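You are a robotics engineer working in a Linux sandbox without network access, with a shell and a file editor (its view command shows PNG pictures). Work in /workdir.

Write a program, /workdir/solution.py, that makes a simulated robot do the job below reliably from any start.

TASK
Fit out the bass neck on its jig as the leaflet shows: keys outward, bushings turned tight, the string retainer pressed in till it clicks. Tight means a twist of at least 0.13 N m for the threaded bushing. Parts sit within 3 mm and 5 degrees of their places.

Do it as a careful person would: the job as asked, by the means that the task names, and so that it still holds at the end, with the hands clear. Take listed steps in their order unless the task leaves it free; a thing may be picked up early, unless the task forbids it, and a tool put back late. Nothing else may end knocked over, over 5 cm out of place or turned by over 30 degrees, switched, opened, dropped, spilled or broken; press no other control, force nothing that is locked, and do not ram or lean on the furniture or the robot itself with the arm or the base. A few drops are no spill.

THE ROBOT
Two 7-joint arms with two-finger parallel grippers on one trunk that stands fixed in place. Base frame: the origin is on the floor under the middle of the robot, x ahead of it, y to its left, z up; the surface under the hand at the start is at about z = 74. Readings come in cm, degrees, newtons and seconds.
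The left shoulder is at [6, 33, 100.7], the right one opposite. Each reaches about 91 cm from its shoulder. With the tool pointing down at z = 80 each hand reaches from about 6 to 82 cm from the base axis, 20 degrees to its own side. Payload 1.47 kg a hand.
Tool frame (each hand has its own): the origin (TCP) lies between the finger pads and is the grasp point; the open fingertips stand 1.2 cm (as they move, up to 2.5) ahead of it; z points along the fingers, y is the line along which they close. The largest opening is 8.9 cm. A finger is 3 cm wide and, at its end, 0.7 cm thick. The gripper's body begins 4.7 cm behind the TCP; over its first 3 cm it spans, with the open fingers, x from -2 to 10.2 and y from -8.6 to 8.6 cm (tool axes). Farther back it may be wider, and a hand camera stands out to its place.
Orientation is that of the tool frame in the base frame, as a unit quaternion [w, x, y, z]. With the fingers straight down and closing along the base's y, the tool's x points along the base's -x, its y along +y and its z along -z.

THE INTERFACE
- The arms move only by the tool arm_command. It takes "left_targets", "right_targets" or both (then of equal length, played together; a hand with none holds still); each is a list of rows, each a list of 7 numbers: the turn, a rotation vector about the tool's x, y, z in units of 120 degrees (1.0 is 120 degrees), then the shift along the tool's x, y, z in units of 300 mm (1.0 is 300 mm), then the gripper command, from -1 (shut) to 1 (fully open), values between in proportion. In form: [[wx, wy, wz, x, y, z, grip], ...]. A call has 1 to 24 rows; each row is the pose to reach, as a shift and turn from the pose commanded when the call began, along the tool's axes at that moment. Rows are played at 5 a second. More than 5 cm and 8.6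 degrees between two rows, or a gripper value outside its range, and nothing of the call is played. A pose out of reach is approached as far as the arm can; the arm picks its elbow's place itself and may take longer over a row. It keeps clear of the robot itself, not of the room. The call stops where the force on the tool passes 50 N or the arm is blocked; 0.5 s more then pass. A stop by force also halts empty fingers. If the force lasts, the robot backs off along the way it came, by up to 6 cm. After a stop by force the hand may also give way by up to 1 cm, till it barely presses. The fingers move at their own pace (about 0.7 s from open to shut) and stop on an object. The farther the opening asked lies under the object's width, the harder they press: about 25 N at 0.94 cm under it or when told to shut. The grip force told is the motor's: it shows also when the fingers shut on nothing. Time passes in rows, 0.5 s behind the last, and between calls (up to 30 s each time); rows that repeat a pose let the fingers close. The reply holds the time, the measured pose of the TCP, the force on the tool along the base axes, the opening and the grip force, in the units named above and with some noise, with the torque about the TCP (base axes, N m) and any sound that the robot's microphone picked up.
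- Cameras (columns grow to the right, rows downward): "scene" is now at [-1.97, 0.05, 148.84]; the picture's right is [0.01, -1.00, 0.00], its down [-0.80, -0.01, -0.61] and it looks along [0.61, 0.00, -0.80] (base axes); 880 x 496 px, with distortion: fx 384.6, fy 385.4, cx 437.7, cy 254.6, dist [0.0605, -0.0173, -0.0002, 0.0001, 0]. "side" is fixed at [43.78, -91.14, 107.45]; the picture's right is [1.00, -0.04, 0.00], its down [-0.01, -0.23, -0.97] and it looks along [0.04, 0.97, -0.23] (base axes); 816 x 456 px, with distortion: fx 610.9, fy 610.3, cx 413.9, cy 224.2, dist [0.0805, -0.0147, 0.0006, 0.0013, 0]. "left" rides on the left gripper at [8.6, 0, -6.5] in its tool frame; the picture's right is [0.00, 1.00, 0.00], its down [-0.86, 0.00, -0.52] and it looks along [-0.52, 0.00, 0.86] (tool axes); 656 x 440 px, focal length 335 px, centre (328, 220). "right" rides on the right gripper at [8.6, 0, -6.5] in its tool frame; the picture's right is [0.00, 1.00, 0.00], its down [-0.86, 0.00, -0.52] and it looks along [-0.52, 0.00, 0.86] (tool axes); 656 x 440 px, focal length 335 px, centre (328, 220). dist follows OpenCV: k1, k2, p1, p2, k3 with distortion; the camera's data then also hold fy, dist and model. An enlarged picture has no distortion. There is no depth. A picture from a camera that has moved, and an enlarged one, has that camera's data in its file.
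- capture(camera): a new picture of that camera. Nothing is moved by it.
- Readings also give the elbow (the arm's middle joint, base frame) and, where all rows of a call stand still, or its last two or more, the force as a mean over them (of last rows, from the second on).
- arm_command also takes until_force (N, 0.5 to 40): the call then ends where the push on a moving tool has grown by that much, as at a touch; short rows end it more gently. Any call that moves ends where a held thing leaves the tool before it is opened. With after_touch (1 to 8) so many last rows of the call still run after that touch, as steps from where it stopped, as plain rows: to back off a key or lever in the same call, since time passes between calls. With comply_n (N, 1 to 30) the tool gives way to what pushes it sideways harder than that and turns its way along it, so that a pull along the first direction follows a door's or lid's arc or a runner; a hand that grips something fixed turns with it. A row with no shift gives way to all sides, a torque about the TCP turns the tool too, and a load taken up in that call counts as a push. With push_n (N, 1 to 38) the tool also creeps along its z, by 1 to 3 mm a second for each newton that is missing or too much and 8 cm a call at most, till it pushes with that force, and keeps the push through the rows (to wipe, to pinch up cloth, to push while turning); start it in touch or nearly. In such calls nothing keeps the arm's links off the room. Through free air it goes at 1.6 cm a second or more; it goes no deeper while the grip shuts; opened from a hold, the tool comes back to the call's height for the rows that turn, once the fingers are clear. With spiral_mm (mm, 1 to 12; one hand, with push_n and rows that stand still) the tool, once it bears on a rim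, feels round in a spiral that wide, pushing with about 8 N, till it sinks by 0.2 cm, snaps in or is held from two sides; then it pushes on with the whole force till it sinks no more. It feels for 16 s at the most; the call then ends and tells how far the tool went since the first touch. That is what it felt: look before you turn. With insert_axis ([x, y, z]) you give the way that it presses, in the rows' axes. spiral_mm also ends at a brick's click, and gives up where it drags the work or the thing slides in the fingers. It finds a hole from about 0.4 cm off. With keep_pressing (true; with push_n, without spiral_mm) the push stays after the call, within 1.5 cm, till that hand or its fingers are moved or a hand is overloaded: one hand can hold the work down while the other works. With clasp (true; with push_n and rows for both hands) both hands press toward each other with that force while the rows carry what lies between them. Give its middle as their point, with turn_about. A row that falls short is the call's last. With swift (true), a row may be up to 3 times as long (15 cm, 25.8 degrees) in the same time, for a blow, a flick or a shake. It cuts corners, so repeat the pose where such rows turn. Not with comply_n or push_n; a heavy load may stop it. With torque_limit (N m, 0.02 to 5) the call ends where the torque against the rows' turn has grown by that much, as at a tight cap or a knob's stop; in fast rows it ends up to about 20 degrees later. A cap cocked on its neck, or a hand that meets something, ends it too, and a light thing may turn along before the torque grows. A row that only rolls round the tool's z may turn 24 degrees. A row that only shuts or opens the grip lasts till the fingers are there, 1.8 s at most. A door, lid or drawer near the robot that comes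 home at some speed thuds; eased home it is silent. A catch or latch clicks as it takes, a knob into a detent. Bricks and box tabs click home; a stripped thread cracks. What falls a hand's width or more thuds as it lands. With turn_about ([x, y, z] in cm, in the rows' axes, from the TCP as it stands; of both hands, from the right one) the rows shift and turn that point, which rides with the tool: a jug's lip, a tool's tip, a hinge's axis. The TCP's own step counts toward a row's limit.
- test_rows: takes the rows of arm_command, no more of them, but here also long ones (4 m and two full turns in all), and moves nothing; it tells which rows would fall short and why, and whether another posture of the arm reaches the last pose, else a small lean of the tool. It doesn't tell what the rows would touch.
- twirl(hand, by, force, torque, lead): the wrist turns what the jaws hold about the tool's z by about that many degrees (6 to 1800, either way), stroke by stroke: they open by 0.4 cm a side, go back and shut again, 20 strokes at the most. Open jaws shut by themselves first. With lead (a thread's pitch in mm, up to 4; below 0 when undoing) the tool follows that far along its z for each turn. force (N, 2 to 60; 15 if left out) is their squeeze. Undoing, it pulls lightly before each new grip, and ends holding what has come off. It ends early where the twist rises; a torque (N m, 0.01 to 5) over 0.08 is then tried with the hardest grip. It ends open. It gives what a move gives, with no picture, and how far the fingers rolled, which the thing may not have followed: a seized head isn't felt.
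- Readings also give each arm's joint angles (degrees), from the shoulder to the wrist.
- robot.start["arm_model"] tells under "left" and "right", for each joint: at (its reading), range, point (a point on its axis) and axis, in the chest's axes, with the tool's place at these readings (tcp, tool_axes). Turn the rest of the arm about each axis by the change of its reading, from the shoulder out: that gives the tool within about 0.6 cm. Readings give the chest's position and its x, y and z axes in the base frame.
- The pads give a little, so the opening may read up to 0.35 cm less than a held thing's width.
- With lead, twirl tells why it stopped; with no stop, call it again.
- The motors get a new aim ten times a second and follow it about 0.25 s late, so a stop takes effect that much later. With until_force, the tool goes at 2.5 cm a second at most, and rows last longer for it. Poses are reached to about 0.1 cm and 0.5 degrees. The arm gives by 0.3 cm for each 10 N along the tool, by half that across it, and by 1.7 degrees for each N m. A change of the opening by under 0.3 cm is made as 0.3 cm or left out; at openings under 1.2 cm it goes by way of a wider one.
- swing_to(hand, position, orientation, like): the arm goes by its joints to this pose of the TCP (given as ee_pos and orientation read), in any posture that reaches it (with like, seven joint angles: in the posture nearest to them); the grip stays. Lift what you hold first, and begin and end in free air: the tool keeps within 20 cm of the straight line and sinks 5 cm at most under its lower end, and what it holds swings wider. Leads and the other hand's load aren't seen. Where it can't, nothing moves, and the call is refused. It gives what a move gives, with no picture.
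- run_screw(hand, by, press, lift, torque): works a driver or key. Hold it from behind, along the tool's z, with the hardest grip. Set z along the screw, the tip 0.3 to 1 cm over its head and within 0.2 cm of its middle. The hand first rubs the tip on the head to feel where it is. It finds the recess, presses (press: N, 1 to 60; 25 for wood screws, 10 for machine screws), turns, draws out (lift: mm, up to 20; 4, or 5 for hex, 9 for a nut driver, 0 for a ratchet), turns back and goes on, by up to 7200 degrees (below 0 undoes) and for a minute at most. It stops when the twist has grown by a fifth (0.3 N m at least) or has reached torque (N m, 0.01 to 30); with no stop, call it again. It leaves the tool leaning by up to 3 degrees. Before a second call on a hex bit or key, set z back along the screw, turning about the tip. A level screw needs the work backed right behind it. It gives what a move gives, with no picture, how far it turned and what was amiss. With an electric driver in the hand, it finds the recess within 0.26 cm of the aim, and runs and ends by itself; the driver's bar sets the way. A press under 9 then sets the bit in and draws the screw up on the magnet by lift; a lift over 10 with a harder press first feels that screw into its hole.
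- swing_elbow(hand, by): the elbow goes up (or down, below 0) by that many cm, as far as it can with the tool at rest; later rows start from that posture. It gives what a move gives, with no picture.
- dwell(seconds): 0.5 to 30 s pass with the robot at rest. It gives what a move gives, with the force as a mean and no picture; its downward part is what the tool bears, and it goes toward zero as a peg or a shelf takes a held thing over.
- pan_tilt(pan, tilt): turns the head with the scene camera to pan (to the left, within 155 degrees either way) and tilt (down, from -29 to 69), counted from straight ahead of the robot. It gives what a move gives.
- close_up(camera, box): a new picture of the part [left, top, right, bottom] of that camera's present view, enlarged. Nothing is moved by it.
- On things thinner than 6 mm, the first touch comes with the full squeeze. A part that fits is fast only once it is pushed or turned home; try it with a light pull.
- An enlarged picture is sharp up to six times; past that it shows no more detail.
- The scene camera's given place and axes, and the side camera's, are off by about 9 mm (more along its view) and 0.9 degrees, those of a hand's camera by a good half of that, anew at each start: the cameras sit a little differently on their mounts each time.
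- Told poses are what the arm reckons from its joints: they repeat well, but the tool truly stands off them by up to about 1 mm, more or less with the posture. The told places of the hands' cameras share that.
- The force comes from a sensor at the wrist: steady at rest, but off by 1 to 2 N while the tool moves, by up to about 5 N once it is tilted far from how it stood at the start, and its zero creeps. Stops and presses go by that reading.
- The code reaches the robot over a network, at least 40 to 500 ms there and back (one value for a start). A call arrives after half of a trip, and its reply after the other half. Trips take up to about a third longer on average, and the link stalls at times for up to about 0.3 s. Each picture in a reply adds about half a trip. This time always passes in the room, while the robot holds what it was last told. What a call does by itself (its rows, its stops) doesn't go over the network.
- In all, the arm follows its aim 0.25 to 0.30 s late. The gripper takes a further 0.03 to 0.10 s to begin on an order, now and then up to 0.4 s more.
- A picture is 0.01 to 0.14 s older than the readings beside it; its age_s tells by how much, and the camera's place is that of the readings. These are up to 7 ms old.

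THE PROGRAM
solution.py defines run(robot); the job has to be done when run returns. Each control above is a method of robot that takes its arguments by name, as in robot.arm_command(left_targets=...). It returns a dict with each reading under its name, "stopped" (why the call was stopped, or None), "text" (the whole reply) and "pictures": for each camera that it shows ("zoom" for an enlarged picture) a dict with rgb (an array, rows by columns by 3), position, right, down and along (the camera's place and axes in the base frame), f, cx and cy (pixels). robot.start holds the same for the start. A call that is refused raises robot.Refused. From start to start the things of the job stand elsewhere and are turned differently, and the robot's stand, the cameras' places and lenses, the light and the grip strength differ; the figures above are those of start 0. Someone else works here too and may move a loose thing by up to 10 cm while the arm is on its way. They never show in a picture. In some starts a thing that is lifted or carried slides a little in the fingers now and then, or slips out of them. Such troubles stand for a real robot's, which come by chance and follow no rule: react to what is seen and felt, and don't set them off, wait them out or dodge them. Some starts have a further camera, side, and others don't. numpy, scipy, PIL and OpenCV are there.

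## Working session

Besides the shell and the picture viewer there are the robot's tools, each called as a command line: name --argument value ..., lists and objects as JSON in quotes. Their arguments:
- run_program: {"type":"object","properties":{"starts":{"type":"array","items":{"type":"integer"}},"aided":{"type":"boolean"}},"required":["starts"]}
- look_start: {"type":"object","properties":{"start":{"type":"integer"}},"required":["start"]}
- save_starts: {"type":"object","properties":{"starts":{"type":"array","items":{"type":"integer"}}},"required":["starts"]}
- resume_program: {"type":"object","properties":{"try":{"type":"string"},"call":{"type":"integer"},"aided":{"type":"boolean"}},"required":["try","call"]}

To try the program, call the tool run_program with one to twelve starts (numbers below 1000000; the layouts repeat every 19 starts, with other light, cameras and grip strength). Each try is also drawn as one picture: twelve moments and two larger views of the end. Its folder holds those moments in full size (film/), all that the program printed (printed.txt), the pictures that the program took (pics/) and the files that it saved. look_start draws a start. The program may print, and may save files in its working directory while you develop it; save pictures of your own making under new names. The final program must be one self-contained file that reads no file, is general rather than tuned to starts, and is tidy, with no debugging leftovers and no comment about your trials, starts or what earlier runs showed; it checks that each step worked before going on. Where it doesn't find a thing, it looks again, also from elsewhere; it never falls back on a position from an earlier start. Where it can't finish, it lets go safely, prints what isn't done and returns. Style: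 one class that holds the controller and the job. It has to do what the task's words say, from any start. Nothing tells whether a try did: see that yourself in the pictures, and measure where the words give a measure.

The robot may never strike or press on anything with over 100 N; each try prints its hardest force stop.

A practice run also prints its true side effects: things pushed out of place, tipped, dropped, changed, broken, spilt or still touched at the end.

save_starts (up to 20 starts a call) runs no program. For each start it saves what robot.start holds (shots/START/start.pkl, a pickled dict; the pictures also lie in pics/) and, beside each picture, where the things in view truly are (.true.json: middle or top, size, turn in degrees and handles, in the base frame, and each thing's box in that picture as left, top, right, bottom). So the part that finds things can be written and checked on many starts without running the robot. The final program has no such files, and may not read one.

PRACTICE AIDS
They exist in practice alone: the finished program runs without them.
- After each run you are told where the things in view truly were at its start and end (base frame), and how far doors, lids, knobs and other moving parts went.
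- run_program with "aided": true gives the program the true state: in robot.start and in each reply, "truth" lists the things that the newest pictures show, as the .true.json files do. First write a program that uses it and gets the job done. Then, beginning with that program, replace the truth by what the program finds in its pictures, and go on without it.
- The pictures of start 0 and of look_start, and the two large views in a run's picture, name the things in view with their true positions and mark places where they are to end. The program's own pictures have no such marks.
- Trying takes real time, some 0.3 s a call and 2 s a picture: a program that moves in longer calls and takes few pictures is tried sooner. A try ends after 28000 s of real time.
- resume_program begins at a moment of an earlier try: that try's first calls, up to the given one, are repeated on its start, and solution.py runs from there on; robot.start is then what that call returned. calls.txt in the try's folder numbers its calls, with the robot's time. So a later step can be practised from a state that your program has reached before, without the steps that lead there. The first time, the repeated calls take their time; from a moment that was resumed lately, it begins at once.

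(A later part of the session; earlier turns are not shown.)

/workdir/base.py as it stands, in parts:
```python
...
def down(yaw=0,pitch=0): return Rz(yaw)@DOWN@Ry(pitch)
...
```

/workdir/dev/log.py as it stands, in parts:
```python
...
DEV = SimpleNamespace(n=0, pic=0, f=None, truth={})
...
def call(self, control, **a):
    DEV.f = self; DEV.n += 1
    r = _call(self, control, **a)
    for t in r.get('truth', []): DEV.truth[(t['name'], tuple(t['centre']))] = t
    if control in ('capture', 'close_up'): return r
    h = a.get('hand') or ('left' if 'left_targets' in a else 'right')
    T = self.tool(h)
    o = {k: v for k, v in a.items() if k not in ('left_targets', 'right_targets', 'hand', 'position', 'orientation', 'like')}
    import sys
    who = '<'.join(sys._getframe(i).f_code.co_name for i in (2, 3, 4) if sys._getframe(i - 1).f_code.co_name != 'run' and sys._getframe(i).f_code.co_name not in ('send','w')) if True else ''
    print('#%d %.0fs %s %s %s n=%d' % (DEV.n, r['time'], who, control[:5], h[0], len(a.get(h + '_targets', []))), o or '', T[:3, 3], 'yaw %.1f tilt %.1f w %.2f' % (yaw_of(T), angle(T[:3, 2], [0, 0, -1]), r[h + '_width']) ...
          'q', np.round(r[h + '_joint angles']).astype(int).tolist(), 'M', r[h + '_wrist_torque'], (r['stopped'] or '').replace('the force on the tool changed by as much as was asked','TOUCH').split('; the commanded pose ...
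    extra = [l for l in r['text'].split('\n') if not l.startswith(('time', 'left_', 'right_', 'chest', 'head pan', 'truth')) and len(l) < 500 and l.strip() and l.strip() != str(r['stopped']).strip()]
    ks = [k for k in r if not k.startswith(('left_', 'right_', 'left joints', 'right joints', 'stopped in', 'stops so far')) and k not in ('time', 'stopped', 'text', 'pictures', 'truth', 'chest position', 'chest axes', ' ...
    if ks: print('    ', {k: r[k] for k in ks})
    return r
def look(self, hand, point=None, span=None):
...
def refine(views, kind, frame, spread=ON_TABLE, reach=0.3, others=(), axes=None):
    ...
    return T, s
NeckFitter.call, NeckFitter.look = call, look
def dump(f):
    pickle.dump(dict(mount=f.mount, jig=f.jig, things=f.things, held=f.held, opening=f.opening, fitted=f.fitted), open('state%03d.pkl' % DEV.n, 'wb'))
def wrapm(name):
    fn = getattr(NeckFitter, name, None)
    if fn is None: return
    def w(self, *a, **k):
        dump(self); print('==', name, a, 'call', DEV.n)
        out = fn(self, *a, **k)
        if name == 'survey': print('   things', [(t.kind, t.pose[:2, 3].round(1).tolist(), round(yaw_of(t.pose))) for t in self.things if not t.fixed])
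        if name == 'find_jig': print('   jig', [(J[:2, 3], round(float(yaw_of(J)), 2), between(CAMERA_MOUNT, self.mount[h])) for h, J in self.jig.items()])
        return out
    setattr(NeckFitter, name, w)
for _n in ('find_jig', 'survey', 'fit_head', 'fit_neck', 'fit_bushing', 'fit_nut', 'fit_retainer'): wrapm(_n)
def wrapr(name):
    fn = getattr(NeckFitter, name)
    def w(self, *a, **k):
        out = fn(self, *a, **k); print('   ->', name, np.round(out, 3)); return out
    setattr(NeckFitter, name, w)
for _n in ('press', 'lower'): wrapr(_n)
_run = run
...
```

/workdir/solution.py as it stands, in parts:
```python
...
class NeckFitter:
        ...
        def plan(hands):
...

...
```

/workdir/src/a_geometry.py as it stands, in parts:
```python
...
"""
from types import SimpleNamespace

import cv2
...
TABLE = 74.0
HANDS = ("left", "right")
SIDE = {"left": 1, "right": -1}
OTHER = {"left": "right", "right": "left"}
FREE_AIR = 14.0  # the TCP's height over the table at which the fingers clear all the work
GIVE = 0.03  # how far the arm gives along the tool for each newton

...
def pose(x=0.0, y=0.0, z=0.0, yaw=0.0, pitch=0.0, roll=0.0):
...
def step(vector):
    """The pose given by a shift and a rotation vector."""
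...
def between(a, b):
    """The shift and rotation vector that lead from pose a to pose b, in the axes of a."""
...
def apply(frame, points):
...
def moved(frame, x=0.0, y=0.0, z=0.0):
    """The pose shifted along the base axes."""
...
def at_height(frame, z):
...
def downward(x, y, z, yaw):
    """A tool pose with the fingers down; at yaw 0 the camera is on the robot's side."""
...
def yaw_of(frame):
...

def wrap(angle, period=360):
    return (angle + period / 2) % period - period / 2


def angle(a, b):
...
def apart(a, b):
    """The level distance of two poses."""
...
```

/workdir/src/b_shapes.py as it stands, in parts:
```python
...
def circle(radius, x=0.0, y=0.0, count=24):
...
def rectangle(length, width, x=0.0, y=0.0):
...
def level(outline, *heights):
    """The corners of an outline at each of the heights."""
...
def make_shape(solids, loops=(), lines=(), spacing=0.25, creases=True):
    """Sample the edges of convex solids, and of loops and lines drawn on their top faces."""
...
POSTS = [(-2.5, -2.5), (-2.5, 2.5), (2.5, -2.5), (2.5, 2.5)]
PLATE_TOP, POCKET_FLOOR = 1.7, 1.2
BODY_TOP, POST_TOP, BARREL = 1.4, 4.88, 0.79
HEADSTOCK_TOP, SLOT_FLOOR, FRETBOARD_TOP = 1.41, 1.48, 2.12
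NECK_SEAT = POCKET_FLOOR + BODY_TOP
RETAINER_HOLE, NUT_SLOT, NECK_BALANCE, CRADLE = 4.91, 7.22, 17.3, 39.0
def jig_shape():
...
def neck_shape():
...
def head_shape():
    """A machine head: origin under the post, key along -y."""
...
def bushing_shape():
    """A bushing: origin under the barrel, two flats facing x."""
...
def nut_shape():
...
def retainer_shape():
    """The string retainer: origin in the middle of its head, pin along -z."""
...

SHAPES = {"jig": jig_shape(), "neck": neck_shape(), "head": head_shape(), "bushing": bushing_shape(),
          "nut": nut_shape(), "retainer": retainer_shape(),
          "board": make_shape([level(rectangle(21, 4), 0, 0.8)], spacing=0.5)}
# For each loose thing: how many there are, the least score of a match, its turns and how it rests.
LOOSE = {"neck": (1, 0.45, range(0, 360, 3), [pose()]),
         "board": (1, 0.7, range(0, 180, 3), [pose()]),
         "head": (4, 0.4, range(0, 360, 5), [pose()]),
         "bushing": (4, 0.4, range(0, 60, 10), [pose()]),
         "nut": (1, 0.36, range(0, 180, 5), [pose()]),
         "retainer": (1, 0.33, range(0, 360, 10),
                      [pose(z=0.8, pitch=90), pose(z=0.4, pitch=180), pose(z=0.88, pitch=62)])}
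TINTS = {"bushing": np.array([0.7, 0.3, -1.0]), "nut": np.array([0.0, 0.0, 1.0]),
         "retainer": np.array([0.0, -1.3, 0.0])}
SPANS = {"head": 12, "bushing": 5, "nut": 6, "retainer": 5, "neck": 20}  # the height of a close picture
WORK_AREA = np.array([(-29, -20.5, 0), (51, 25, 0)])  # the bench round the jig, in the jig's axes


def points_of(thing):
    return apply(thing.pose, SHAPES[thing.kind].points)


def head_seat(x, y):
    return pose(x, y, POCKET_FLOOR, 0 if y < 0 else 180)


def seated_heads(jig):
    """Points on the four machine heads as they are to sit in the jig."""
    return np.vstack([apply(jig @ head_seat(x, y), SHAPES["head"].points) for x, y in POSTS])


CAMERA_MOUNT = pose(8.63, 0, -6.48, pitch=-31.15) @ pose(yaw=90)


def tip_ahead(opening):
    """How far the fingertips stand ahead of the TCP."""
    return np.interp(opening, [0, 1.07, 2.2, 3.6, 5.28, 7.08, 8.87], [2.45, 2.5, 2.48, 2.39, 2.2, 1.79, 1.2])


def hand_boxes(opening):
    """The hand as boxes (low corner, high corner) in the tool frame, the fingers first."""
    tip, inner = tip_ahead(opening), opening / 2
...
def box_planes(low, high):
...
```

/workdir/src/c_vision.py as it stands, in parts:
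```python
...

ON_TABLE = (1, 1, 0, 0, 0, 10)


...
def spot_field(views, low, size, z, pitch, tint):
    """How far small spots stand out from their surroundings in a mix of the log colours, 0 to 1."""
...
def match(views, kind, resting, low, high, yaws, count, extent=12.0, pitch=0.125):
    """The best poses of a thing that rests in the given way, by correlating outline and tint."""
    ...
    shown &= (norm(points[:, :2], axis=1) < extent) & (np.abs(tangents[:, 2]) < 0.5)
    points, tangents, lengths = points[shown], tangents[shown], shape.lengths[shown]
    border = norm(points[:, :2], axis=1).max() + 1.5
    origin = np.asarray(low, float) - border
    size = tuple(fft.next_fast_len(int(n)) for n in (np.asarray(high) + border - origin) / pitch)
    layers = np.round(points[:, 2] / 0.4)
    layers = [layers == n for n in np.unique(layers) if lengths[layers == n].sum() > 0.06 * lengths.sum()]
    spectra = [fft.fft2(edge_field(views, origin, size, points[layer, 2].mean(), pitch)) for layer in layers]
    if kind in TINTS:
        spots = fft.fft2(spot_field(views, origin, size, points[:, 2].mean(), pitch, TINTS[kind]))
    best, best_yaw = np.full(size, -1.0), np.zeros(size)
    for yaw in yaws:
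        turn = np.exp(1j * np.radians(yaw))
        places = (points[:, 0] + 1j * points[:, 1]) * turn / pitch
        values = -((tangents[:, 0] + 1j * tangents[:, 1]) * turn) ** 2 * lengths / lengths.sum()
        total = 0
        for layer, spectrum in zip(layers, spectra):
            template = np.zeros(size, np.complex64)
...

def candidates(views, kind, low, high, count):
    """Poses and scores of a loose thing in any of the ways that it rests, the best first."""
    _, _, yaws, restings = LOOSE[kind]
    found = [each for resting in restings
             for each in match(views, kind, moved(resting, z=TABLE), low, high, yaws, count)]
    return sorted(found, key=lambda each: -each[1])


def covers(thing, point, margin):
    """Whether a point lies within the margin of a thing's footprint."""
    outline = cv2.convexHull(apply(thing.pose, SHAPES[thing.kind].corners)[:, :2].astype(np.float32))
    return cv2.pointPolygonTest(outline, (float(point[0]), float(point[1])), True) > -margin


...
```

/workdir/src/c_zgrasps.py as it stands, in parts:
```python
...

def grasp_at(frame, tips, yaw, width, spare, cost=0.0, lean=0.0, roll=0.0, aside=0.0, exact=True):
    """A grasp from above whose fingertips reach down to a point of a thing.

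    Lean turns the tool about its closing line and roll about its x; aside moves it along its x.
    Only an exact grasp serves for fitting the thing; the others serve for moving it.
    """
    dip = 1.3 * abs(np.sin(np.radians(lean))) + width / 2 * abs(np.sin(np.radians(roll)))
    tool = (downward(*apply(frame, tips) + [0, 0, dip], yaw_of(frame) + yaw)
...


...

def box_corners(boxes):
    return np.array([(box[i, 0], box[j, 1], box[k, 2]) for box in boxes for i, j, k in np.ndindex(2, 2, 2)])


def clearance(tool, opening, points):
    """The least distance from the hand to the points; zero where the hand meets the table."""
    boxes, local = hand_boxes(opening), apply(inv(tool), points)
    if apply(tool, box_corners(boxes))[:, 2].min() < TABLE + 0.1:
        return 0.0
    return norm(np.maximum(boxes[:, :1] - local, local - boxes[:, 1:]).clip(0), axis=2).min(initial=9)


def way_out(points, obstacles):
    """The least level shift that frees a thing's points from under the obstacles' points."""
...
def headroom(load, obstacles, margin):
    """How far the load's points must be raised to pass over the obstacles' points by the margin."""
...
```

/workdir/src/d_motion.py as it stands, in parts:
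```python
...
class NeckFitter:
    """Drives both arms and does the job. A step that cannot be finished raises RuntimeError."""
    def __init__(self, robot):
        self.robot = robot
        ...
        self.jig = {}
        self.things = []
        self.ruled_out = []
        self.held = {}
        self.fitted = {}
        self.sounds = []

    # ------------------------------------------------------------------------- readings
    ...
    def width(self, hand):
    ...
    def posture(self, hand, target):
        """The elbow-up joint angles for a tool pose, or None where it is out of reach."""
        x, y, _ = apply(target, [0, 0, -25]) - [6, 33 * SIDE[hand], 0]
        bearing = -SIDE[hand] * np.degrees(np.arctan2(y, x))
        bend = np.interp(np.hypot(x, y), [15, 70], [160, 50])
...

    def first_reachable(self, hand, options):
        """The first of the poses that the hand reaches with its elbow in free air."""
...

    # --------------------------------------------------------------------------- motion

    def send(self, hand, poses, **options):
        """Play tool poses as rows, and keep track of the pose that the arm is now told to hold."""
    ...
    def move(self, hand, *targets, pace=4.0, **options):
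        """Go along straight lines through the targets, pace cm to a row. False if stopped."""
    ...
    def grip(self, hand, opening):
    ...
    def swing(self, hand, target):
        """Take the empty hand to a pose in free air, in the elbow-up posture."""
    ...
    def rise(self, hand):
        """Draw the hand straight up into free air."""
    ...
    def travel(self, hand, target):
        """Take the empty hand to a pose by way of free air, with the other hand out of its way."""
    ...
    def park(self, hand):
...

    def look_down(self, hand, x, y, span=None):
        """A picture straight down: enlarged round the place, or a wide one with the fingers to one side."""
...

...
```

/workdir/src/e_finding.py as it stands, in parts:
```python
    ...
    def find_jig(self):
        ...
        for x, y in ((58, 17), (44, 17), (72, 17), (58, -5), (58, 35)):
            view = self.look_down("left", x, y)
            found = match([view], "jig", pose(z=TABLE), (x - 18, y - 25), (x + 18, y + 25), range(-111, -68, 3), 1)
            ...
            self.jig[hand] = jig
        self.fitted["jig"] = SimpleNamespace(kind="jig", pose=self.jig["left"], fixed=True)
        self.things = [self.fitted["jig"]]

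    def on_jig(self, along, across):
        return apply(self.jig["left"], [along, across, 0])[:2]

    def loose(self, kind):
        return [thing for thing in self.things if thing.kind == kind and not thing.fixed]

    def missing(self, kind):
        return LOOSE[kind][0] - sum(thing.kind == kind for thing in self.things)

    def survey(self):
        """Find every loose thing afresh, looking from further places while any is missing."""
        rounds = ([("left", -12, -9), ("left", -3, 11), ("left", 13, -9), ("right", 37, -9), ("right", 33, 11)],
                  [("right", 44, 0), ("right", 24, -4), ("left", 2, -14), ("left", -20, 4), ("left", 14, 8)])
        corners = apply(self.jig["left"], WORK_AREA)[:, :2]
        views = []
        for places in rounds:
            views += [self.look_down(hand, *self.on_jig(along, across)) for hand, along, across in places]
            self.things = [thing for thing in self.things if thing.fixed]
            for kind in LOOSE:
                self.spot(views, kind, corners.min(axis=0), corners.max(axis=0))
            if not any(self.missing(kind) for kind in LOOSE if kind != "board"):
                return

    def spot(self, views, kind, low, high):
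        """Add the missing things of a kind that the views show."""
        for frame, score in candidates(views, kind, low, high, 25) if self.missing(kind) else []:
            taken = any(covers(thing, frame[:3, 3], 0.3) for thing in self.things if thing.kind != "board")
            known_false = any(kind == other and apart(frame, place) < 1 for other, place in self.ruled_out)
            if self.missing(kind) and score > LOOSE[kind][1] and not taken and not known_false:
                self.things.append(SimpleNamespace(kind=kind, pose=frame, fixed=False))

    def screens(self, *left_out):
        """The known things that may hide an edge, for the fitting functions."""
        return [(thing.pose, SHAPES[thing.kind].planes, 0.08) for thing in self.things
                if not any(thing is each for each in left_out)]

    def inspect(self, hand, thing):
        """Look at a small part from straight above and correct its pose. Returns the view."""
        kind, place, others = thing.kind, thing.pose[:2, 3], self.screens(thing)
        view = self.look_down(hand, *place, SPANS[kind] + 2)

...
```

View /workdir/runs/015_start8/film.png

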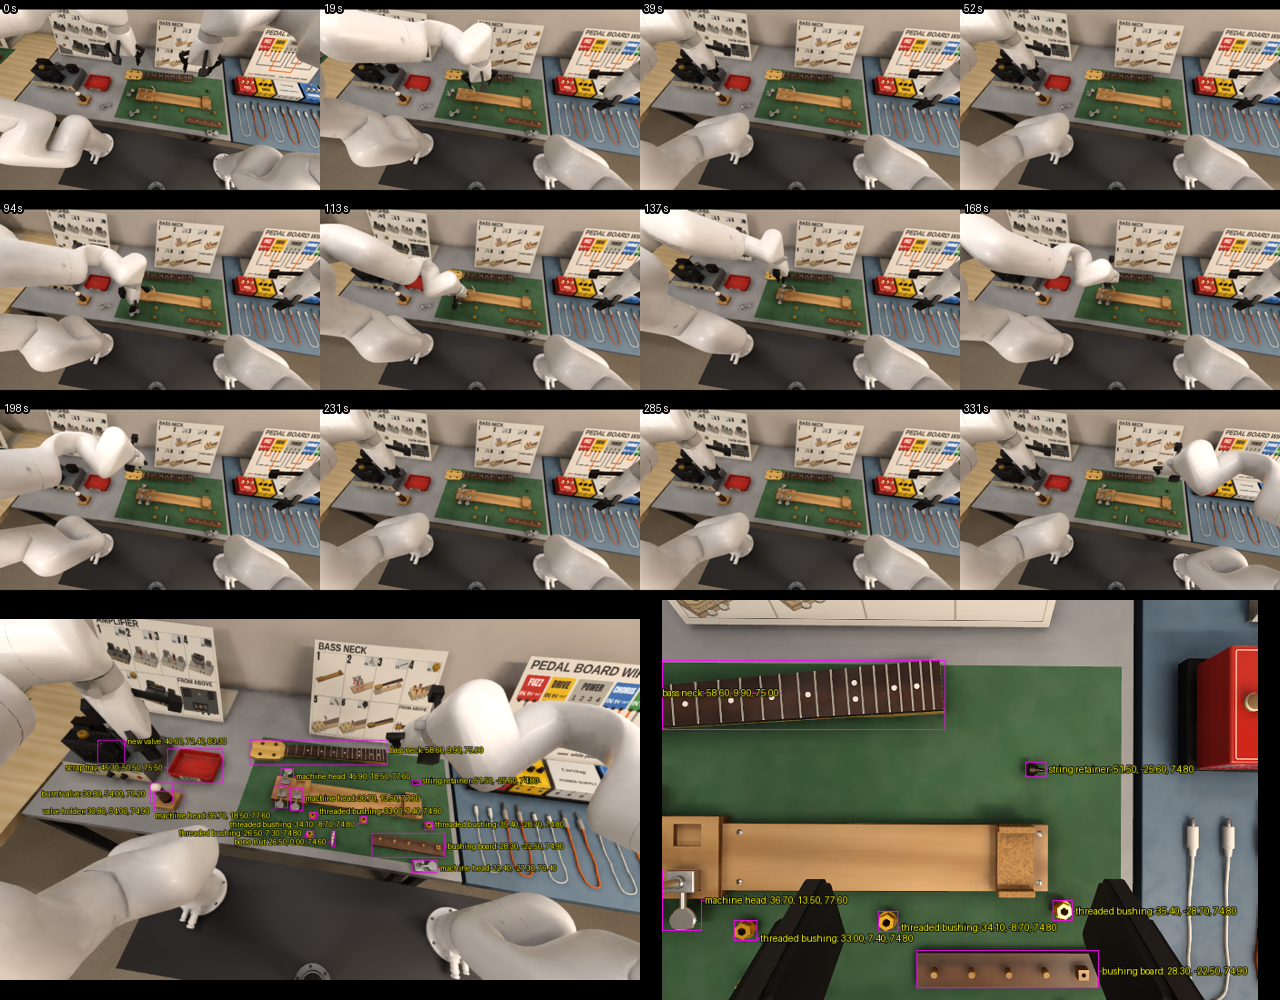

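```bash
cd /workdir && cp -r src src_v1 && python3 - <<'EOF'
def sub(p, old, new, n=1):
    s=open(p).read(); assert old in s, (p, old); open(p,'w').write(s.replace(old,new,n))
p='src/a_geometry.py'
sub(p,'from types import SimpleNamespace\n','from collections import Counter\nfrom contextlib import suppress\nfrom functools import partial\nfrom itertools import product\nfrom types import SimpleNamespace\n')
sub(p,'''def wrap(''','''def tilt_of(frame):
    """How far a thing's z is off the vertical."""
    return angle(frame[:3, 2], [0, 0, 1])


def wrap(''')
p='src/b_shapes.py'
s=open(p).read()
a=s.index('SHAPES = {'); b=s.index('def head_seat')
s=s[:a]+'''SHAPES = {"jig": jig_shape(), "neck": neck_shape(), "head": head_shape(), "bushing": bushing_shape(),
          "nut": nut_shape(), "retainer": retainer_shape(),
          "board": make_shape([level(rectangle(21, 4), 0, 0.8)], spacing=0.5)}
WORK_AREA = np.array([(-29, -20.5, 0), (51, 25, 0)])  # the bench round the jig, in the jig's axes


def settled(kind, frame):
    """The pose raised or lowered so that the thing lies on the table."""
    lowest = apply(frame, SHAPES[kind].corners)[:, 2].min() if tilt_of(frame) > 1 else frame[2, 3]
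    return moved(frame, z=TABLE - lowest)


def loose_kind(kind, count, least, turn, symmetry, span, usual=((0, 0),), fallen=(), tint=None):
    """What the search needs to know of a kind of thing.

    These are: how many there are, the least score of a match, the step of the turns to try, the
    turn that leaves it looking the same, the height of a close picture, the (pitch, roll) of the
    ways that it lies as a rule and after a fall, and the mix of log colours that marks it out.
    """
    usual, fallen = ([settled(kind, pose(pitch=pitch, roll=roll)) for pitch, roll in ways] for ways in (usual, fallen))
    return SimpleNamespace(count=count, least=least, turn=turn, symmetry=symmetry, span=span, usual=usual,
                           restings=usual + fallen, tint=tint)


LOOSE = {"neck": loose_kind("neck", 1, 0.45, 3, 360, 20),
         "board": loose_kind("board", 1, 0.7, 3, 180, 20),
         "head": loose_kind("head", 4, 0.4, 5, 360, 12,
                            fallen=[(90, 0), (-90, 0), (106, 0), (-106, 0), (0, -90), (0, -102), (0, 140)]),
         "bushing": loose_kind("bushing", 4, 0.4, 10, 60, 5, fallen=[(110, 0), (180, 0), (63, 0)], tint=(0.7, 0.3, -1)),
         "nut": loose_kind("nut", 1, 0.36, 5, 180, 6, fallen=[(90, 0), (180, 0)], tint=(0, 0, 1)),
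         "retainer": loose_kind("retainer", 1, 0.33, 10, 10, 5, [(90, 0), (180, 0), (62, 0)], tint=(0, -1.3, 0))}
LEVELS = (0, 1.4, 4.3)  # the heights of the table, the jig and the fitted neck


def points_of(thing):
    return apply(thing.pose, SHAPES[thing.kind].points)


def on_table(thing):
    return abs(settled(thing.kind, thing.pose)[2, 3] - thing.pose[2, 3]) < 0.3


'''+s[b:]
open(p,'w').write(s)

p='src/c_vision.py'
sub(p,'ON_TABLE = (1, 1, 0, 0, 0, 10)\n','ON_TABLE, ANYHOW = (1, 1, 0, 0, 0, 20), (1, 1, 1, 20, 20, 20)\n')
sub(p,'''    if kind in TINTS:
        spots = fft.fft2(spot_field(views, origin, size, points[:, 2].mean(), pitch, TINTS[kind]))''','''    tint = LOOSE[kind].tint if kind in LOOSE else None
    if tint:
        spots = fft.fft2(spot_field(views, origin, size, points[:, 2].mean(), pitch, np.array(tint, float)))''')
sub(p,'        if kind in TINTS:\n','        if tint:\n')
s=open(p).read()
a=s.index('def candidates('); b=s.index('def covers(')
s=s[:a]+'''def candidates(views, kind, low, high, count, fallen=False):
    """Poses and scores of a loose thing, the best first: as it lies as a rule, or anyhow after a fall."""
    loose, found = LOOSE[kind], []
    for resting, z in product(loose.restings, LEVELS) if fallen else product(loose.usual, [0]):
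        turns = range(0, loose.symmetry if tilt_of(resting) % 180 < 1 else 360, loose.turn)
        found += match(views, kind, moved(resting, z=z), low, high, turns, count)
    return sorted(found, key=lambda each: -each[1])


def best_fit(views, kind, starts, spread, reach, others):
    return max((refine(views, kind, start, spread, reach, others) for start in starts), key=lambda fit: fit[1])


def fit_anyhow(views, kind, place, others):
    """The pose of a thing that lies near a place in any way, and the support that it has."""
    starts = [frame for frame, _ in candidates(views[:1], kind, place - 3, place + 3, 1, fallen=True)]
    frame, support = best_fit(views, kind, starts, ANYHOW, 0.6, others)
    for _ in range(3):
        starts = [frame @ step(sign * nudge) for nudge in np.diag([0.6, 0.6, 0.6, 15, 15, 25]) for sign in (-1, 1)]
        frame, gained = best_fit(views, kind, [frame, *starts], ANYHOW, 0.4, others)
        if gained < support + 0.02:
            break
        support = gained
    return frame, support


'''+s[b:]
open(p,'w').write(s)

p='src/c_zgrasps.py'
s=open(p).read()
a=s.index('def grasp_at('); b=s.index('def box_corners')
s=s[:a]+'''def pinches(use, point, width, yaws, leans=(0,), rolls=(0,), asides=(0,), depth=0.0, spares=(1.0, 0.5), cost=0.0):
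    """Grasps in a thing's axes, for one use: to fit it, to give it to the other hand or to move it.

    The tool points down the thing's z. It is turned by a yaw, leant about its closing line, rolled
    about its x and shifted aside along its x. Its fingertips reach past the point by the depth; with
    no depth, their lowest corner stays level with it. Spare is the extra opening on the way there.
    """
    grasps = []
    for yaw, lean, roll in product(yaws, leans, rolls):
        dip = 0 if depth else 1.3 * abs(np.sin(np.radians(lean))) + width / 2 * abs(np.sin(np.radians(roll)))
        turned = moved(downward(*point, yaw), z=dip) @ pose(pitch=lean, roll=roll)
        grasps += [SimpleNamespace(use=use, width=width, opening=width + spare, cost=cost + abs(aside) - spare / 2,
                                   hold=moved(turned, *turned[:3, :3] @ [aside, 0, depth - tip_ahead(width)]))
                   for aside, spare in product(asides, spares)]
    return grasps


ROUND, FLATS, SHIFTS = range(0, 360, 15), range(30, 390, 60), (0, -1, 1)
GRASPS = {
    "neck": [grasp for off in (0, -1.5, 1.5, -3, 3)
             for grasp in pinches("fit", (NECK_BALANCE + off, 0, 0.25), 4.8, (0, 180), (0, -15, 15, 30, 40),
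                                  (0, -6, 6, -12, 12), spares=(2, 1), cost=abs(off))],
    "head": [*(grasp for yaw in ROUND for grasp in pinches("fit", (0, 0, 2.4), 0.9, [yaw], (0, -20, 20), spares=[1.4],
                                                           cost=abs(wrap(yaw - 90)) / 90)),
             *pinches("move", (0, 0, 2.2), 0.9, ROUND, (-60, -45, -30, 30, 45, 60), asides=SHIFTS, spares=[1.4]),
             *pinches("move", (0, 0, 0.7), 2.96, (90, 270), ROUND, asides=SHIFTS, depth=0.4, cost=1)],
    "bushing": [*pinches("fit", (0, 0, 1.0), 1.7, FLATS),
                *pinches("give", (0, 0, -0.88), 1.3, ROUND, [-90], depth=0.4),
                *pinches("give", (0, 0, 0.62), 1.3, ROUND, [180]),
                *pinches("move", (0, 0, 1.0), 1.7, FLATS, asides=(-0.8, 0.8)),
                *pinches("move", (0, 0, 0.85), 2.13, ROUND, ROUND, asides=SHIFTS, depth=0.35, cost=1)],
    "nut": [*pinches("fit", (0, 0, 0.75), 0.6, (90, 270), spares=(1.2, 0.7)),
            *pinches("give", (0, 0, 0.6), 4.4, (0, 180), (-90, 180), depth=0.15),
            *pinches("move", (0, 0, 0.75), 0.6, (90, 270), asides=(-1.5, 1.5), spares=(1.2, 0.7)),
            *pinches("move", (0, 0, 0.6), 4.4, (0, 180), (0, -90, 90, 180), asides=SHIFTS, depth=0.15, cost=1)],
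    "retainer": [*pinches("fit", (0, 0, -0.14), 1.6, ROUND),
                 *pinches("give", (0, 0, -2.35), 0.4, ROUND, [-90], depth=0.5, spares=(1.2, 0.7)),
                 *pinches("give", (0, 0, -0.85), 0.4, ROUND, [180], spares=[1.0]),
                 *pinches("give", (0, 0, -1.1), 0.4, ROUND, [180], asides=SHIFTS, spares=[1.0], cost=0.5),
                 *pinches("move", (0, 0, 0), 1.6, ROUND, ROUND, asides=SHIFTS, depth=0.4, cost=1)]}


def slant(tool):
    """What it costs that a tool does not point straight down; endless where it leans too far."""
    lean, roll = np.degrees(np.arccos(np.clip(-tool[2, 2], -1, 1))), np.degrees(np.arcsin(min(1, abs(tool[2, 1]))))
    return lean / 15 + roll / 4 if lean < 63 and roll < 30 else np.inf


'''+s[b:]
s=s.replace('''def clearance(tool, opening, points):
    """The least distance from the hand to the points; zero where the hand meets the table."""
    boxes, local = hand_boxes(opening), apply(inv(tool), points)
    if apply(tool, box_corners(boxes))[:, 2].min() < TABLE + 0.1:
        return 0.0
''','''def clearance(tool, opening, points, floor):
    """The least distance from the hand to the points; zero where it meets the floor that it works on."""
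    boxes = hand_boxes(opening)
    if apply(tool, box_corners(boxes))[:, 2].min() < floor + 0.1:
        return 0.0
    local = apply(inv(tool), points[norm(points[:, :2] - tool[:2, 3], axis=1) < 14])
''')
open(p,'w').write(s)

p='src/d_motion.py'
s=open(p).read()
s=s.replace('''        self.things = []
        self.ruled_out = []
''','''        self.things = []
        self.surveyed = False
        self.last_held = pose()
        self.ruled_out = []
        self.tried = []
''')
s=s.replace('''        x, y, _ = apply(target, [0, 0, -25]) - [6, 33 * SIDE[hand], 0]
''','''        wrist, camera = apply(target, [(0, 0, -25), (9, 0, -7)])
        x, y, z = wrist - SHOULDER[hand]
        if norm([x, y, z]) > 76 or min(norm((each - SHOULDER[OTHER[hand]])[:2]) for each in (wrist, camera)) < KEEP_OFF:
            return None
''')
a=s.index('    def first_reachable'); b=s.index('    # --------------------------------------------------------------------------- motion')
s=s[:a]+s[b:]
a=s.index('    def look_down')
s=s[:a]+'''    def look_from(self, hand, options, point=None, span=None):
        """A picture from the first of the tool poses that the hand reaches with its elbow in free air."""
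        for target in options:
            joints = self.posture(hand, target)
            if joints is not None and joints[1] > -55 and joints[3] < 160:
                with suppress(RuntimeError):
                    self.travel(hand, target)
                    return self.look(hand, point, span)
        raise RuntimeError(f"the {hand} hand cannot look from {options[0][:3, 3].round()}")

    def look_down(self, hand, point, span=None):
        """A picture from above: enlarged round the point, or a wide one with the fingers to one side."""
        height, aside = (24, 0) if span else (36, 5)
        options = [pose(*point, yaw * SIDE[hand] + 90, roll=180 + oblique) @ pose(0, 0, -height, roll=tilt)
                   @ pose(y=aside) @ inv(CAMERA_MOUNT)
                   for oblique, tilt in ((0, 0), (0, 15), (20, 0), (-20, 0)) for yaw in (180, 135, 90, 45, 0)]
        return self.look_from(hand, options, point if span else None, span)

    def look_at(self, hand, point, yaw, height, span, aside=0.0):
        """An enlarged picture of a point, with the fingers pointing down from a height above it."""
        options = [downward(*point, yaw + turn) @ pose(pitch=lean) @ pose(0.6 * height - 4.7, aside, -height)
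                   for turns in ((0, 40, -40, 80, -80), (120, -120, 180)) for lean in (0, 15, -15, 30) for turn in turns]
        return self.look_from(hand, options, point, span)

'''
open(p,'w').write(s)
sub('src/a_geometry.py','FREE_AIR = 14.0','SHOULDER = {hand: np.array([6, 33 * SIDE[hand], 100.7]) for hand in HANDS}\nKEEP_OFF = 10.0  # the least level distance of a wrist or hand camera from the other shoulder\nFREE_AIR = 14.0')

p='src/e_finding.py'
s=open(p).read()
s=s.replace('self.look_down("left", x, y)','self.look_down("left", (x, y, TABLE))')
s=s.replace('''        self.fitted["jig"] = SimpleNamespace(kind="jig", pose=self.jig["left"], fixed=True)
        self.things = [self.fitted["jig"]]
''','''        self.things = [SimpleNamespace(kind="jig", pose=self.jig["left"], fixed=True)]
        return self.things[0]
''')
a=s.index('    def on_jig')
s=s[:a]+'''    def on_jig(self, along, across):
        return apply(self.jig["left"], [along, across, 0])

    def missing(self, kind):
        return LOOSE[kind].count - sum(thing.kind == kind for thing in self.things)

    def survey(self):
        """Find every loose thing afresh, looking from further places while any is missing."""
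        rounds = ([("left", -12, -9), ("left", -3, 11), ("left", 13, -9), ("right", 37, -9), ("right", 33, 11)],
                  [("right", 44, 0), ("right", 24, -4), ("left", 2, -14), ("left", -20, 4), ("left", 14, 8)])
        corners = apply(self.jig["left"], WORK_AREA)[:, :2]
        low, high = corners.min(axis=0), corners.max(axis=0)
        views = []
        for places in rounds:
            views += [self.look_down(hand, self.on_jig(along, across)) for hand, along, across in places]
            self.things = [thing for thing in self.things if thing.fixed]
            for kind in filter(self.missing, LOOSE):
                self.spot(kind, candidates(views, kind, low, high, 25))
            if not any(map(self.missing, GRASPS)):
                break
        for kind in filter(self.missing, GRASPS):
            self.search(kind, candidates(views, kind, low, high, 10, fallen=True))
        self.surveyed = True

    def is_new(self, kind, frame, rivals):
        """Whether a place is neither known to be wrong nor taken by a thing of the rival kinds."""
        return not (any(covers(thing, frame[:3, 3], 0.3) for thing in self.things if thing.kind in rivals)
                    or any(kind == other and apart(frame, place) < 1.5 for other, place in self.ruled_out))

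    def spot(self, kind, found):
        """Add the missing things of a kind that plainly lie on the table."""
        for frame, score in found:
            if self.missing(kind) and score > LOOSE[kind].least and self.is_new(kind, frame, ["jig", *GRASPS]):
                self.things.append(SimpleNamespace(kind=kind, pose=frame, fixed=False))

    def search(self, kind, found):
        """Look closely at the likeliest places of a missing thing that has fallen over or onto others."""
        found = sorted(found, key=lambda each: apart(each[0], self.last_held) / 100 - each[1])
        fresh = (frame for frame, _ in found if self.missing(kind) and self.is_new(kind, frame, [kind]))
        for _, frame in zip(range(5), fresh):
            thing = SimpleNamespace(kind=kind, pose=frame, fixed=False)
            with suppress(RuntimeError):
                self.inspect("left" if frame[1, 3] > -5 else "right", thing)
                if self.is_new(kind, thing.pose, [kind]):
                    self.things.append(thing)

    def screens(self, *left_out):
        """The known things that may hide an edge, for the fitting functions."""
        return [(thing.pose, SHAPES[thing.kind].planes, 0.08) for thing in self.things
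                if not any(thing is each for each in left_out)]

    def inspect(self, hand, thing):
        """Look closely at a thing from several sides and correct its pose, however it lies."""
        kind, place, others = thing.kind, thing.pose[:2, 3], self.screens(thing)
        point, span = moved(thing.pose, z=0.5)[:3, 3], LOOSE[kind].span + 3
        views = [self.look_down(hand, point, span), self.look_at(hand, point, 90 * SIDE[hand], 13, span)]
        starts = [thing.pose, *(frame for frame, _ in candidates(views[:1], kind, place - 2, place + 2, 1))]
        frame, support = best_fit(views, kind, starts, ON_TABLE, 0.3, others)
        if support < 0.65:
            views.append(self.look_at(hand, point, 200 * SIDE[hand], 13, span))
            frame, support = refine(views, kind, frame, ON_TABLE, 0.3, others)
            frame, support = max((frame, support + 0.05), fit_anyhow(views, kind, place, others), key=lambda fit: fit[1])
        if support < 0.5:
            self.ruled_out.append((kind, thing.pose))
            raise RuntimeError(f"the {kind} is not where it was seen")
        thing.pose = frame

    def nearest(self, kind, goal):
        """The loose thing of a kind that is the least way off a goal."""
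        if not self.surveyed:
            self.survey()
        loose = [thing for thing in self.things if thing.kind == kind and not thing.fixed]
        if not loose:
            raise RuntimeError(f"no {kind} was found")
        return min(loose, key=lambda each: apart(each.pose, goal) - 100 * (not on_table(each))
                   + (kind == "head") * abs(wrap(yaw_of(each.pose) - yaw_of(goal))) / 10)

'''
open(p,'w').write(s)
EOF
cat > src/f_handling.py <<'EOF'
    # -------------------------------------------------------------------------- planning

    def obstacles(self, *left_out):
        """Points on all known things, and on a fence round the work area that stands for the rest."""
        (left, near, _), (right, far, _) = WORK_AREA
        rails = [np.linspace(a, b, 60) for z in (3, 6, 9) for a, b in (
            ((left - 5, near, z), (left - 5, far, z)), ((right + 5, near, z), (right + 5, far, z)),
            ((left, far + z / 2, z), (right, far + z / 2, z)))]
        return np.vstack([apply(self.jig["left"], np.vstack(rails)),
                          *(points_of(thing) for thing in self.things if not any(thing is each for each in left_out))])

    def wrist_roll(self, hand, tool):
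        """The last joint's angle at a pose; None unless the hand also reaches the free air above it."""
        for target in (at_height(tool, TABLE + FREE_AIR), tool):
            joints = self.posture(hand, target)
            if joints is None or abs(joints[6]) > 150:
                return None
        return joints[6]

    def choose_grasp(self, hands, thing, uses, goals=(), frame=None):
        """The best grasp with which a hand can take the thing and bring it to one of the goals, if any.

        The thing lies at the frame if one is given. The grasp names its hand and its goal; it is
        None where there is no way. Grasps that have been tried in vain count for less.
        """
        frame = thing.pose if frame is None else frame
        obstacles = self.obstacles(thing)
        floor = TABLE + max(0, frame[2, 3] - settled(thing.kind, frame)[2, 3])
        options = [(grasp.cost + slant(frame @ grasp.hold), grasp) for grasp in GRASPS[thing.kind] if grasp.use in uses]
        best, least = None, np.inf
        for cost, grasp in sorted(options, key=lambda option: option[0]):
            if cost >= least:
                break
            tool = frame @ grasp.hold
            ends = [goal for goal in goals or [frame] if slant(goal @ grasp.hold) < np.inf]
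            room = clearance(tool, grasp.opening, obstacles, floor) if ends else 0
            if room < 0.08:
                continue
            if "move" in uses:
                ends = [goal for goal in ends if clearance(goal @ grasp.hold, grasp.opening, obstacles, TABLE) > 0.08]
            for rank, hand in enumerate(hands):
                extra = rank / 2 + 4 * max(0, 0.6 - room) + sum(
                    hand == other and norm(between(tool, each) * [0.3, 0.3, 0.3, 0.04, 0.04, 0.04]) < 1
                    for other, each in self.tried) * 1.5
                first = self.wrist_roll(hand, tool) if ends and cost + extra < least else None
                for goal in [] if first is None else ends:
                    last = self.wrist_roll(hand, goal @ grasp.hold)
                    total = np.inf if last is None else cost + extra + abs(last - first) / 150 + abs(last) / 500
                    if total < least:
                        best, least = SimpleNamespace(**vars(grasp), hand=hand, goal=goal), total
        return best

    def free_places(self, thing):
        """Groups of poses on the open bench where the thing could rest; the best first."""
        obstacles = KDTree(np.r_[self.obstacles(thing), seated_heads(self.jig["left"])][:, :2])
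        if thing.kind == "neck":
            places = [self.jig["left"] @ pose(along, across) for across in (13, 15, -13, 17) for along in (0, 4, 8, -4)]
            return [[place] for place in places
                    if obstacles.query(apply(place, SHAPES["neck"].points)[:, :2])[0].min() > 0.6]
        places = [self.on_jig(along, across)[:2] for along in range(0, 30, 2) for across in (-15, -13, -11, -9, 9, 11)]
        needed = 7 if thing.kind == "head" else 4.5
        places.sort(key=lambda place: abs(place[1] - 2) / 30 + place[0] / 60 - min(obstacles.query(place)[0], needed))
        spins = [pose(yaw=spin) for spin in range(0, 360, LOOSE[thing.kind].symmetry)]
        restings = [max((resting @ spin for spin in spins), key=lambda each: each[2, :3] @ thing.pose[2, :3])
                    for resting in LOOSE[thing.kind].restings]
        restings.append(settled(thing.kind, moved(thing.pose, *-thing.pose[:3, 3])))
        return [[pose(*place, 0, turn) @ resting for turn in range(0, 360, 45)]
                for resting in restings for place in places[:6:2]]

    def direct_grasp(self, thing, goals, frame=None):
        """A grasp to fit the thing at one of the goals or, where it is overturned, to hand it over."""
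        frame = thing.pose if frame is None else frame
        if tilt_of(frame) > 45:
            return self.choose_grasp(["right"], thing, ["give"], frame=frame)
        return self.choose_grasp(HANDS if thing.kind == "neck" else ["left"], thing, ["fit"], goals, frame)

    def moving_grasp(self, thing, goals):
        """A grasp to set the thing down in the open, where a direct grasp can follow."""
        for group in self.free_places(thing):
            places = [place for place in group if self.direct_grasp(thing, goals, place)]
            grasp = places and self.choose_grasp(HANDS, thing, ["fit", "give", "move"], places)
            if grasp:
                grasp.use = "move"
                return grasp
        raise RuntimeError(f"neither hand can get at the {thing.kind}")

    # -------------------------------------------------------------------------- handling

    def take(self, thing, plan):
        """Look at a thing, grip it as the plan then says and lift it clear. Returns the grasp."""
        self.inspect(plan().hand, thing)
        grasp, others = plan(), self.screens(thing)
        hand, tool = grasp.hand, thing.pose @ grasp.hold
        self.tried.append((hand, tool))
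        self.opening[hand] = grasp.opening
        self.travel(hand, moved(tool, z=4))
        view = self.look(hand, apply(tool, [0, 0, 2]), LOOSE[thing.kind].span)
        thing.pose, support = refine([view], thing.kind, thing.pose, (0.3, 0.3, 0, 0, 0, 3), 0.25, others)
        if support < 0.45:
            raise RuntimeError(f"the {thing.kind} has moved")
        if not self.move(hand, thing.pose @ grasp.hold, until_force=5):
            raise RuntimeError(f"the fingers met something over the {thing.kind}")
        self.grip(hand, 0)
        shift = way_out(points_of(thing), self.obstacles(thing)) if on_table(thing) else np.zeros(2)
        origin = [moved(thing.pose, *shift)] if on_table(thing) else []
        self.held[hand] = SimpleNamespace(thing=thing, width=grasp.width, pose=inv(grasp.hold), origin=origin)
        self.check_hold(hand)
        start = self.aim[hand]
        sideways = [moved(start, z=0.15), moved(start, *shift, 0.15)] if shift.any() else []
        self.move(hand, *sideways, moved(start, *shift, 1.2), pace=1)
        self.check_hold(hand)
        self.tried.pop()
        return grasp

    def check_hold(self, hand):
        held = self.held[hand]
        held.thing.pose = self.last_held = self.tool(hand) @ held.pose
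        if not -0.3 < self.width(hand) - held.width < 0.25:
            raise RuntimeError(f"the {held.thing.kind} is not properly in the fingers")

    def sight_held(self, hand):
        """Measure how the held thing sits in the fingers. Returns the view."""
        self.check_hold(hand)
        held = self.held[hand]
        kind = held.thing.kind
        view = self.look(hand, apply(self.tool(hand), [1, 0, 2.5]), LOOSE[kind].span)
        pads = view.tool @ pose(z=2)
        frame, support = refine([view], kind, view.tool @ held.pose, (0.1, 0.1, 0, 0, 0, 2), 0.15, axes=pads)
        slides = [(0, 0)] if support > 0.7 else product((0, -0.7, 0.7), (0, 0.5, 1, 1.5))
        fits = [refine([view], kind, view.tool @ moved(held.pose, x, 0, z), (0.4, 0.1, 0.4, 2, 8, 8), 0.4, axes=pads)
                for x, z in slides]
        frame, support = max([(frame, support + 0.08), *fits], key=lambda fit: fit[1])
        if support < 0.5:
            raise RuntimeError(f"the {kind} has slipped in the fingers")
        held.pose, held.thing.pose = inv(view.tool) @ frame, frame
        return view

    def carry(self, hand, goal):
        """Bring the held thing to a pose, just high enough to clear what lies on the way."""
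        held, start = self.held[hand], self.aim[hand]
        target = goal @ inv(held.pose)
        joints, now = self.posture(hand, target), self.state[hand + "_joint angles"]
        if joints is None:
            raise RuntimeError(f"the {hand} hand cannot bring the {held.thing.kind} to its place")
        turn = SIDE[hand] * (joints[6] - now[6] - joints[0] + now[0])
        turn += wrap(yaw_of(target) - yaw_of(start) - turn)
        shift, lean = target[:3, 3] - start[:3, 3], between(start, pose(yaw=-turn) @ target)[3:]
        count = int(np.ceil(max(norm(shift) / 2.5, (abs(turn) + norm(lean)) / 7, 1)))
        path = []
        for share in np.arange(count + 1) / count:
            frame = pose(yaw=share * turn) @ start @ step([0, 0, 0, *share * lean])
            path.append(moved(frame, *(start[:3, 3] + share * shift - frame[:3, 3])))
        load = np.r_[apply(held.pose, SHAPES[held.thing.kind].points), box_corners(hand_boxes(held.width))]
        obstacles = self.obstacles(held.thing)
        margin = 2.8 if held.thing.kind == "neck" else 0.8
        lifts = [headroom(apply(frame, load), obstacles, margin) for frame in path]
        lifts = [max(lift - 1.5 * max(0, abs(i - k) - 1) for k, lift in enumerate(lifts)) for i in range(len(path))]
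        arrived = self.move(hand, *(moved(frame, z=lift) for frame, lift in zip(path, lifts)), target, pace=3)
        self.check_hold(hand)
        if not arrived:
            raise RuntimeError(f"the {held.thing.kind} met something on its way")

    def lower(self, hand, goal, start, force=4):
        """Lower the held thing from a height over its goal till it touches. Returns its height then."""
        held = self.held[hand]
        target = goal @ inv(held.pose)
        self.move(hand, moved(target, z=start), pace=1.5)
        self.move(hand, moved(target, z=-0.4), pace=0.25, until_force=force)
        self.check_hold(hand)
        return held.thing.pose[2, 3] - goal[2, 3]

    def release(self, hand, spare=1.0):
        """Open the fingers a little. Returns the thing."""
        held = self.held.pop(hand)
        held.thing.pose = self.tool(hand) @ held.pose
        self.grip(hand, self.width(hand) + spare)
        return held.thing

    def put_down(self, hand, place):
        self.carry(hand, moved(place, z=1.8))
        self.lower(hand, place, 1.5)
        self.release(hand).pose = place
        self.rise(hand)

    def insert(self, hand, goal, rim, entered, force=4, base=None):
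        """Put the held thing into its seat, trying round about while it lands on the rim.

        Rim and entered are the thing's heights over the seat when it lies on the rim and when it is
        surely in. The seat's pose is corrected by the sight of the base that bears it, and returned.
        """
        for offset in [(0, 0), (0, 0), *circle(0.05, count=6), *circle(0.1, count=8)]:
            view, seat = self.sight_held(hand), goal
            if base:
                seen, _ = refine([view], base.kind, base.pose, (0.1, 0.1, 0, 0, 0, 0.2), 0.15, self.screens(base))
                seat = seen @ inv(base.pose) @ goal
            height = self.lower(hand, moved(seat, *offset), rim + 0.3, force)
            if height < entered:
                return seat
            self.move(hand, moved(self.aim[hand], z=max(0.5, rim + 0.7 - height)), pace=1)
        raise RuntimeError(f"the {self.held[hand].thing.kind} did not go in")

    def press(self, point, force):
        """Press on a point with the shut left fingertips. Returns how far over the point they stay."""
        tool = downward(*point, 180) @ pose(z=-tip_ahead(0))
        if apart(self.aim["left"], tool) > 3:
            self.travel("left", at_height(tool, TABLE + FREE_AIR))
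        self.move("left", at_height(self.aim["left"], max(self.aim["left"][2, 3], tool[2, 3] + 2.5)))
        self.grip("left", 0)
        self.move("left", moved(tool, z=2.5), moved(tool, z=1.0))
        self.send("left", [moved(tool, z=z) for z in np.linspace(1.0, -0.2 - GIVE * force, 24)], until_force=force)
        height = self.tool("left")[2, 3] - tool[2, 3]
        self.move("left", moved(tool, z=3))
        return height

    def move_into_the_open(self, thing, goals=()):
        grasp = self.take(thing, partial(self.moving_grasp, thing, goals))
        self.put_down(grasp.hand, grasp.goal)

    def fetch(self, thing, goals):
        """Get a loose thing into a hand that can bring it to one of the goals. Returns the hand and that goal."""
        for _ in range(4):
            grasp = self.take(thing, lambda: self.direct_grasp(thing, goals) or self.moving_grasp(thing, goals))
            if grasp.use == "fit":
                return grasp.hand, grasp.goal
            if grasp.use == "give":
                self.hand_over()
                hold = inv(self.held["left"].pose)
                return "left", min(goals, key=lambda goal: abs(wrap(yaw_of(goal @ hold) - 175)))
            self.put_down(grasp.hand, grasp.goal)
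        raise RuntimeError(f"neither hand can get at the {thing.kind}")

    def hand_over(self):
        """Pass an overturned thing from the right hand to the left hand, which takes it by its top."""
        held = self.held["right"]
        thing, turn = held.thing, angle(-held.pose[:3, 2], [0, 0, 1])
        place = np.clip(self.jig["left"][0, 3] - 10, 45, 56), 0, TABLE + np.interp(turn, [90, 180], [9, 20])
        giving = downward(*place, 90) @ pose(pitch=-turn / 2) @ pose(*-held.pose[:3, 3])
        self.carry("right", giving @ held.pose)
        facing = giving @ pose(0, 0, 0, 180, -turn)
        grasp = min((each for each in GRASPS[thing.kind] if each.use == "fit"),
                    key=lambda each: norm(between(facing, thing.pose @ each.hold)[3:]))
        self.grip("left", grasp.width + 1.8)
        self.swing("left", thing.pose @ grasp.hold @ pose(0, 3, -7))
        views = [self.look("left", thing.pose[:3, 3], LOOSE[thing.kind].span)]
        self.move("left", thing.pose @ grasp.hold @ pose(z=-2.5))
        views.append(self.look("left", thing.pose[:3, 3], LOOSE[thing.kind].span))
        self.check_hold("right")
        fingers = [(self.tool("right"), [box_planes(*box) for box in hand_boxes(held.width)], 0.08)]
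        starts = [thing.pose, *(moved(thing.pose, *giving[:3, 2] * slide) for slide in (0.3, 0.6))]
        frame, support = best_fit(views, thing.kind, starts, (0.3, 0.3, 0.3, 4, 4, 4), 0.4, fingers)
        if support < 0.5 or not self.move("left", frame @ grasp.hold, until_force=4):
            raise RuntimeError(f"the {thing.kind} could not be handed over")
        self.grip("left", 0)
        self.held["left"] = SimpleNamespace(thing=thing, width=grasp.width, pose=inv(grasp.hold), origin=[])
        self.check_hold("left")
        self.release("right", 2)
        self.move("right", self.aim["right"] @ pose(z=-6))
        self.park("right")
        self.sight_held("left")

    def let_go(self):
        """Put down whatever the hands still hold, and raise them."""
        if len(self.held) == 2:
            self.release("left", 2)
            self.move("left", self.aim["left"] @ pose(z=-6))
        for hand, held in list(self.held.items()):
            held.width = self.width(hand)
            if held.width > 0.2:
                with suppress(RuntimeError):
                    self.park(OTHER[hand])
                    for place in held.origin + sum(self.free_places(held.thing), []):
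                        tool = place @ inv(held.pose)
                        if slant(tool) < np.inf and self.wrist_roll(hand, tool) is not None:
                            self.put_down(hand, place)
                            break
            if hand in self.held:
                self.release(hand)
        for hand in HANDS:
            self.rise(hand)

EOF
cat > src/g_job.py <<'EOF'
    # --------------------------------------------------------------------------- the job

    def fit_head(self, post):
        """Put a machine head into a pocket, its key pointing away from the jig's middle line."""
        jig = self.fitted["jig"]
        goal = jig.pose @ head_seat(*post)
        head = self.nearest("head", goal @ pose(y=-3))
        space = KDTree(apply(goal, SHAPES["head"].points)[:, :2])
        for thing in self.things:
            movable = thing.kind in GRASPS and not (thing.fixed or thing is head or thing.kind == "neck")
            if movable and space.query(points_of(thing)[:, :2])[0].min() < 1:
                self.move_into_the_open(thing)
        self.fetch(head, [goal])
        self.carry("left", moved(goal, z=1.4))
        self.insert("left", goal, PLATE_TOP - POCKET_FLOOR, 0.3, base=jig)
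        self.release("left").pose = goal
        return head

    def check_seated(self, *names):
        """Look at fitted things from two sides. One that is out of its seat counts as loose again."""
        things = [self.fitted[name] for name in names]
        point = np.mean([thing.pose[:3, 3] for thing in things], axis=0) + [0, 0, 1]
        span = LOOSE[things[0].kind].span + 6
        views = [self.look_at("left", point, yaw, 16, span) for yaw in (90, 200)]
        for name, thing in zip(names, things):
            frame, support = refine(views, thing.kind, thing.pose, (0.3, 0.3, 0.3, 5, 5, 5), 0.3, self.screens(thing))
            if support < 0.4 or norm(frame[:3, 3] - thing.pose[:3, 3]) > 0.35 or tilt_of(frame) > 5:
                self.fitted.pop(name).fixed = False
        if not all(name in self.fitted for name in names):
            raise RuntimeError(f"a {things[0].kind} is out of its seat")

    def fit_neck(self):
        """Lower the neck over the posts, with its heel in the cradle."""
        seat = pose(z=NECK_SEAT)
        goals = [self.jig["left"] @ seat]
        neck = self.nearest("neck", goals[0])
        if not on_table(neck):
            self.move_into_the_open(neck, goals)
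        self.check_seated(*(f"head {number}" for number in range(1, 5)))
        hand, _ = self.fetch(neck, goals)
        goal = self.jig[hand] @ seat
        self.sight_held(hand)
        if abs(wrap(yaw_of(neck.pose) - yaw_of(goal))) > 25:
            pivot = apply(goal, [NECK_BALANCE, -5, 6.5])
            for frame in (neck.pose, goal):
                self.held[hand].origin = []
                self.carry(hand, moved(frame, *pivot - apply(frame, [NECK_BALANCE, 0, 0])))
        self.carry(hand, moved(goal, z=6.5))
        self.insert(hand, goal, 4.2, 0.35)
        self.release(hand).pose = goals[0]
        self.rise(hand)
        if self.press(apply(neck.pose, [0, 0, HEADSTOCK_TOP]), 10) > 0.15:
            raise RuntimeError("the neck is not down on the machine heads")
        return neck

    def start_bushing(self, number):
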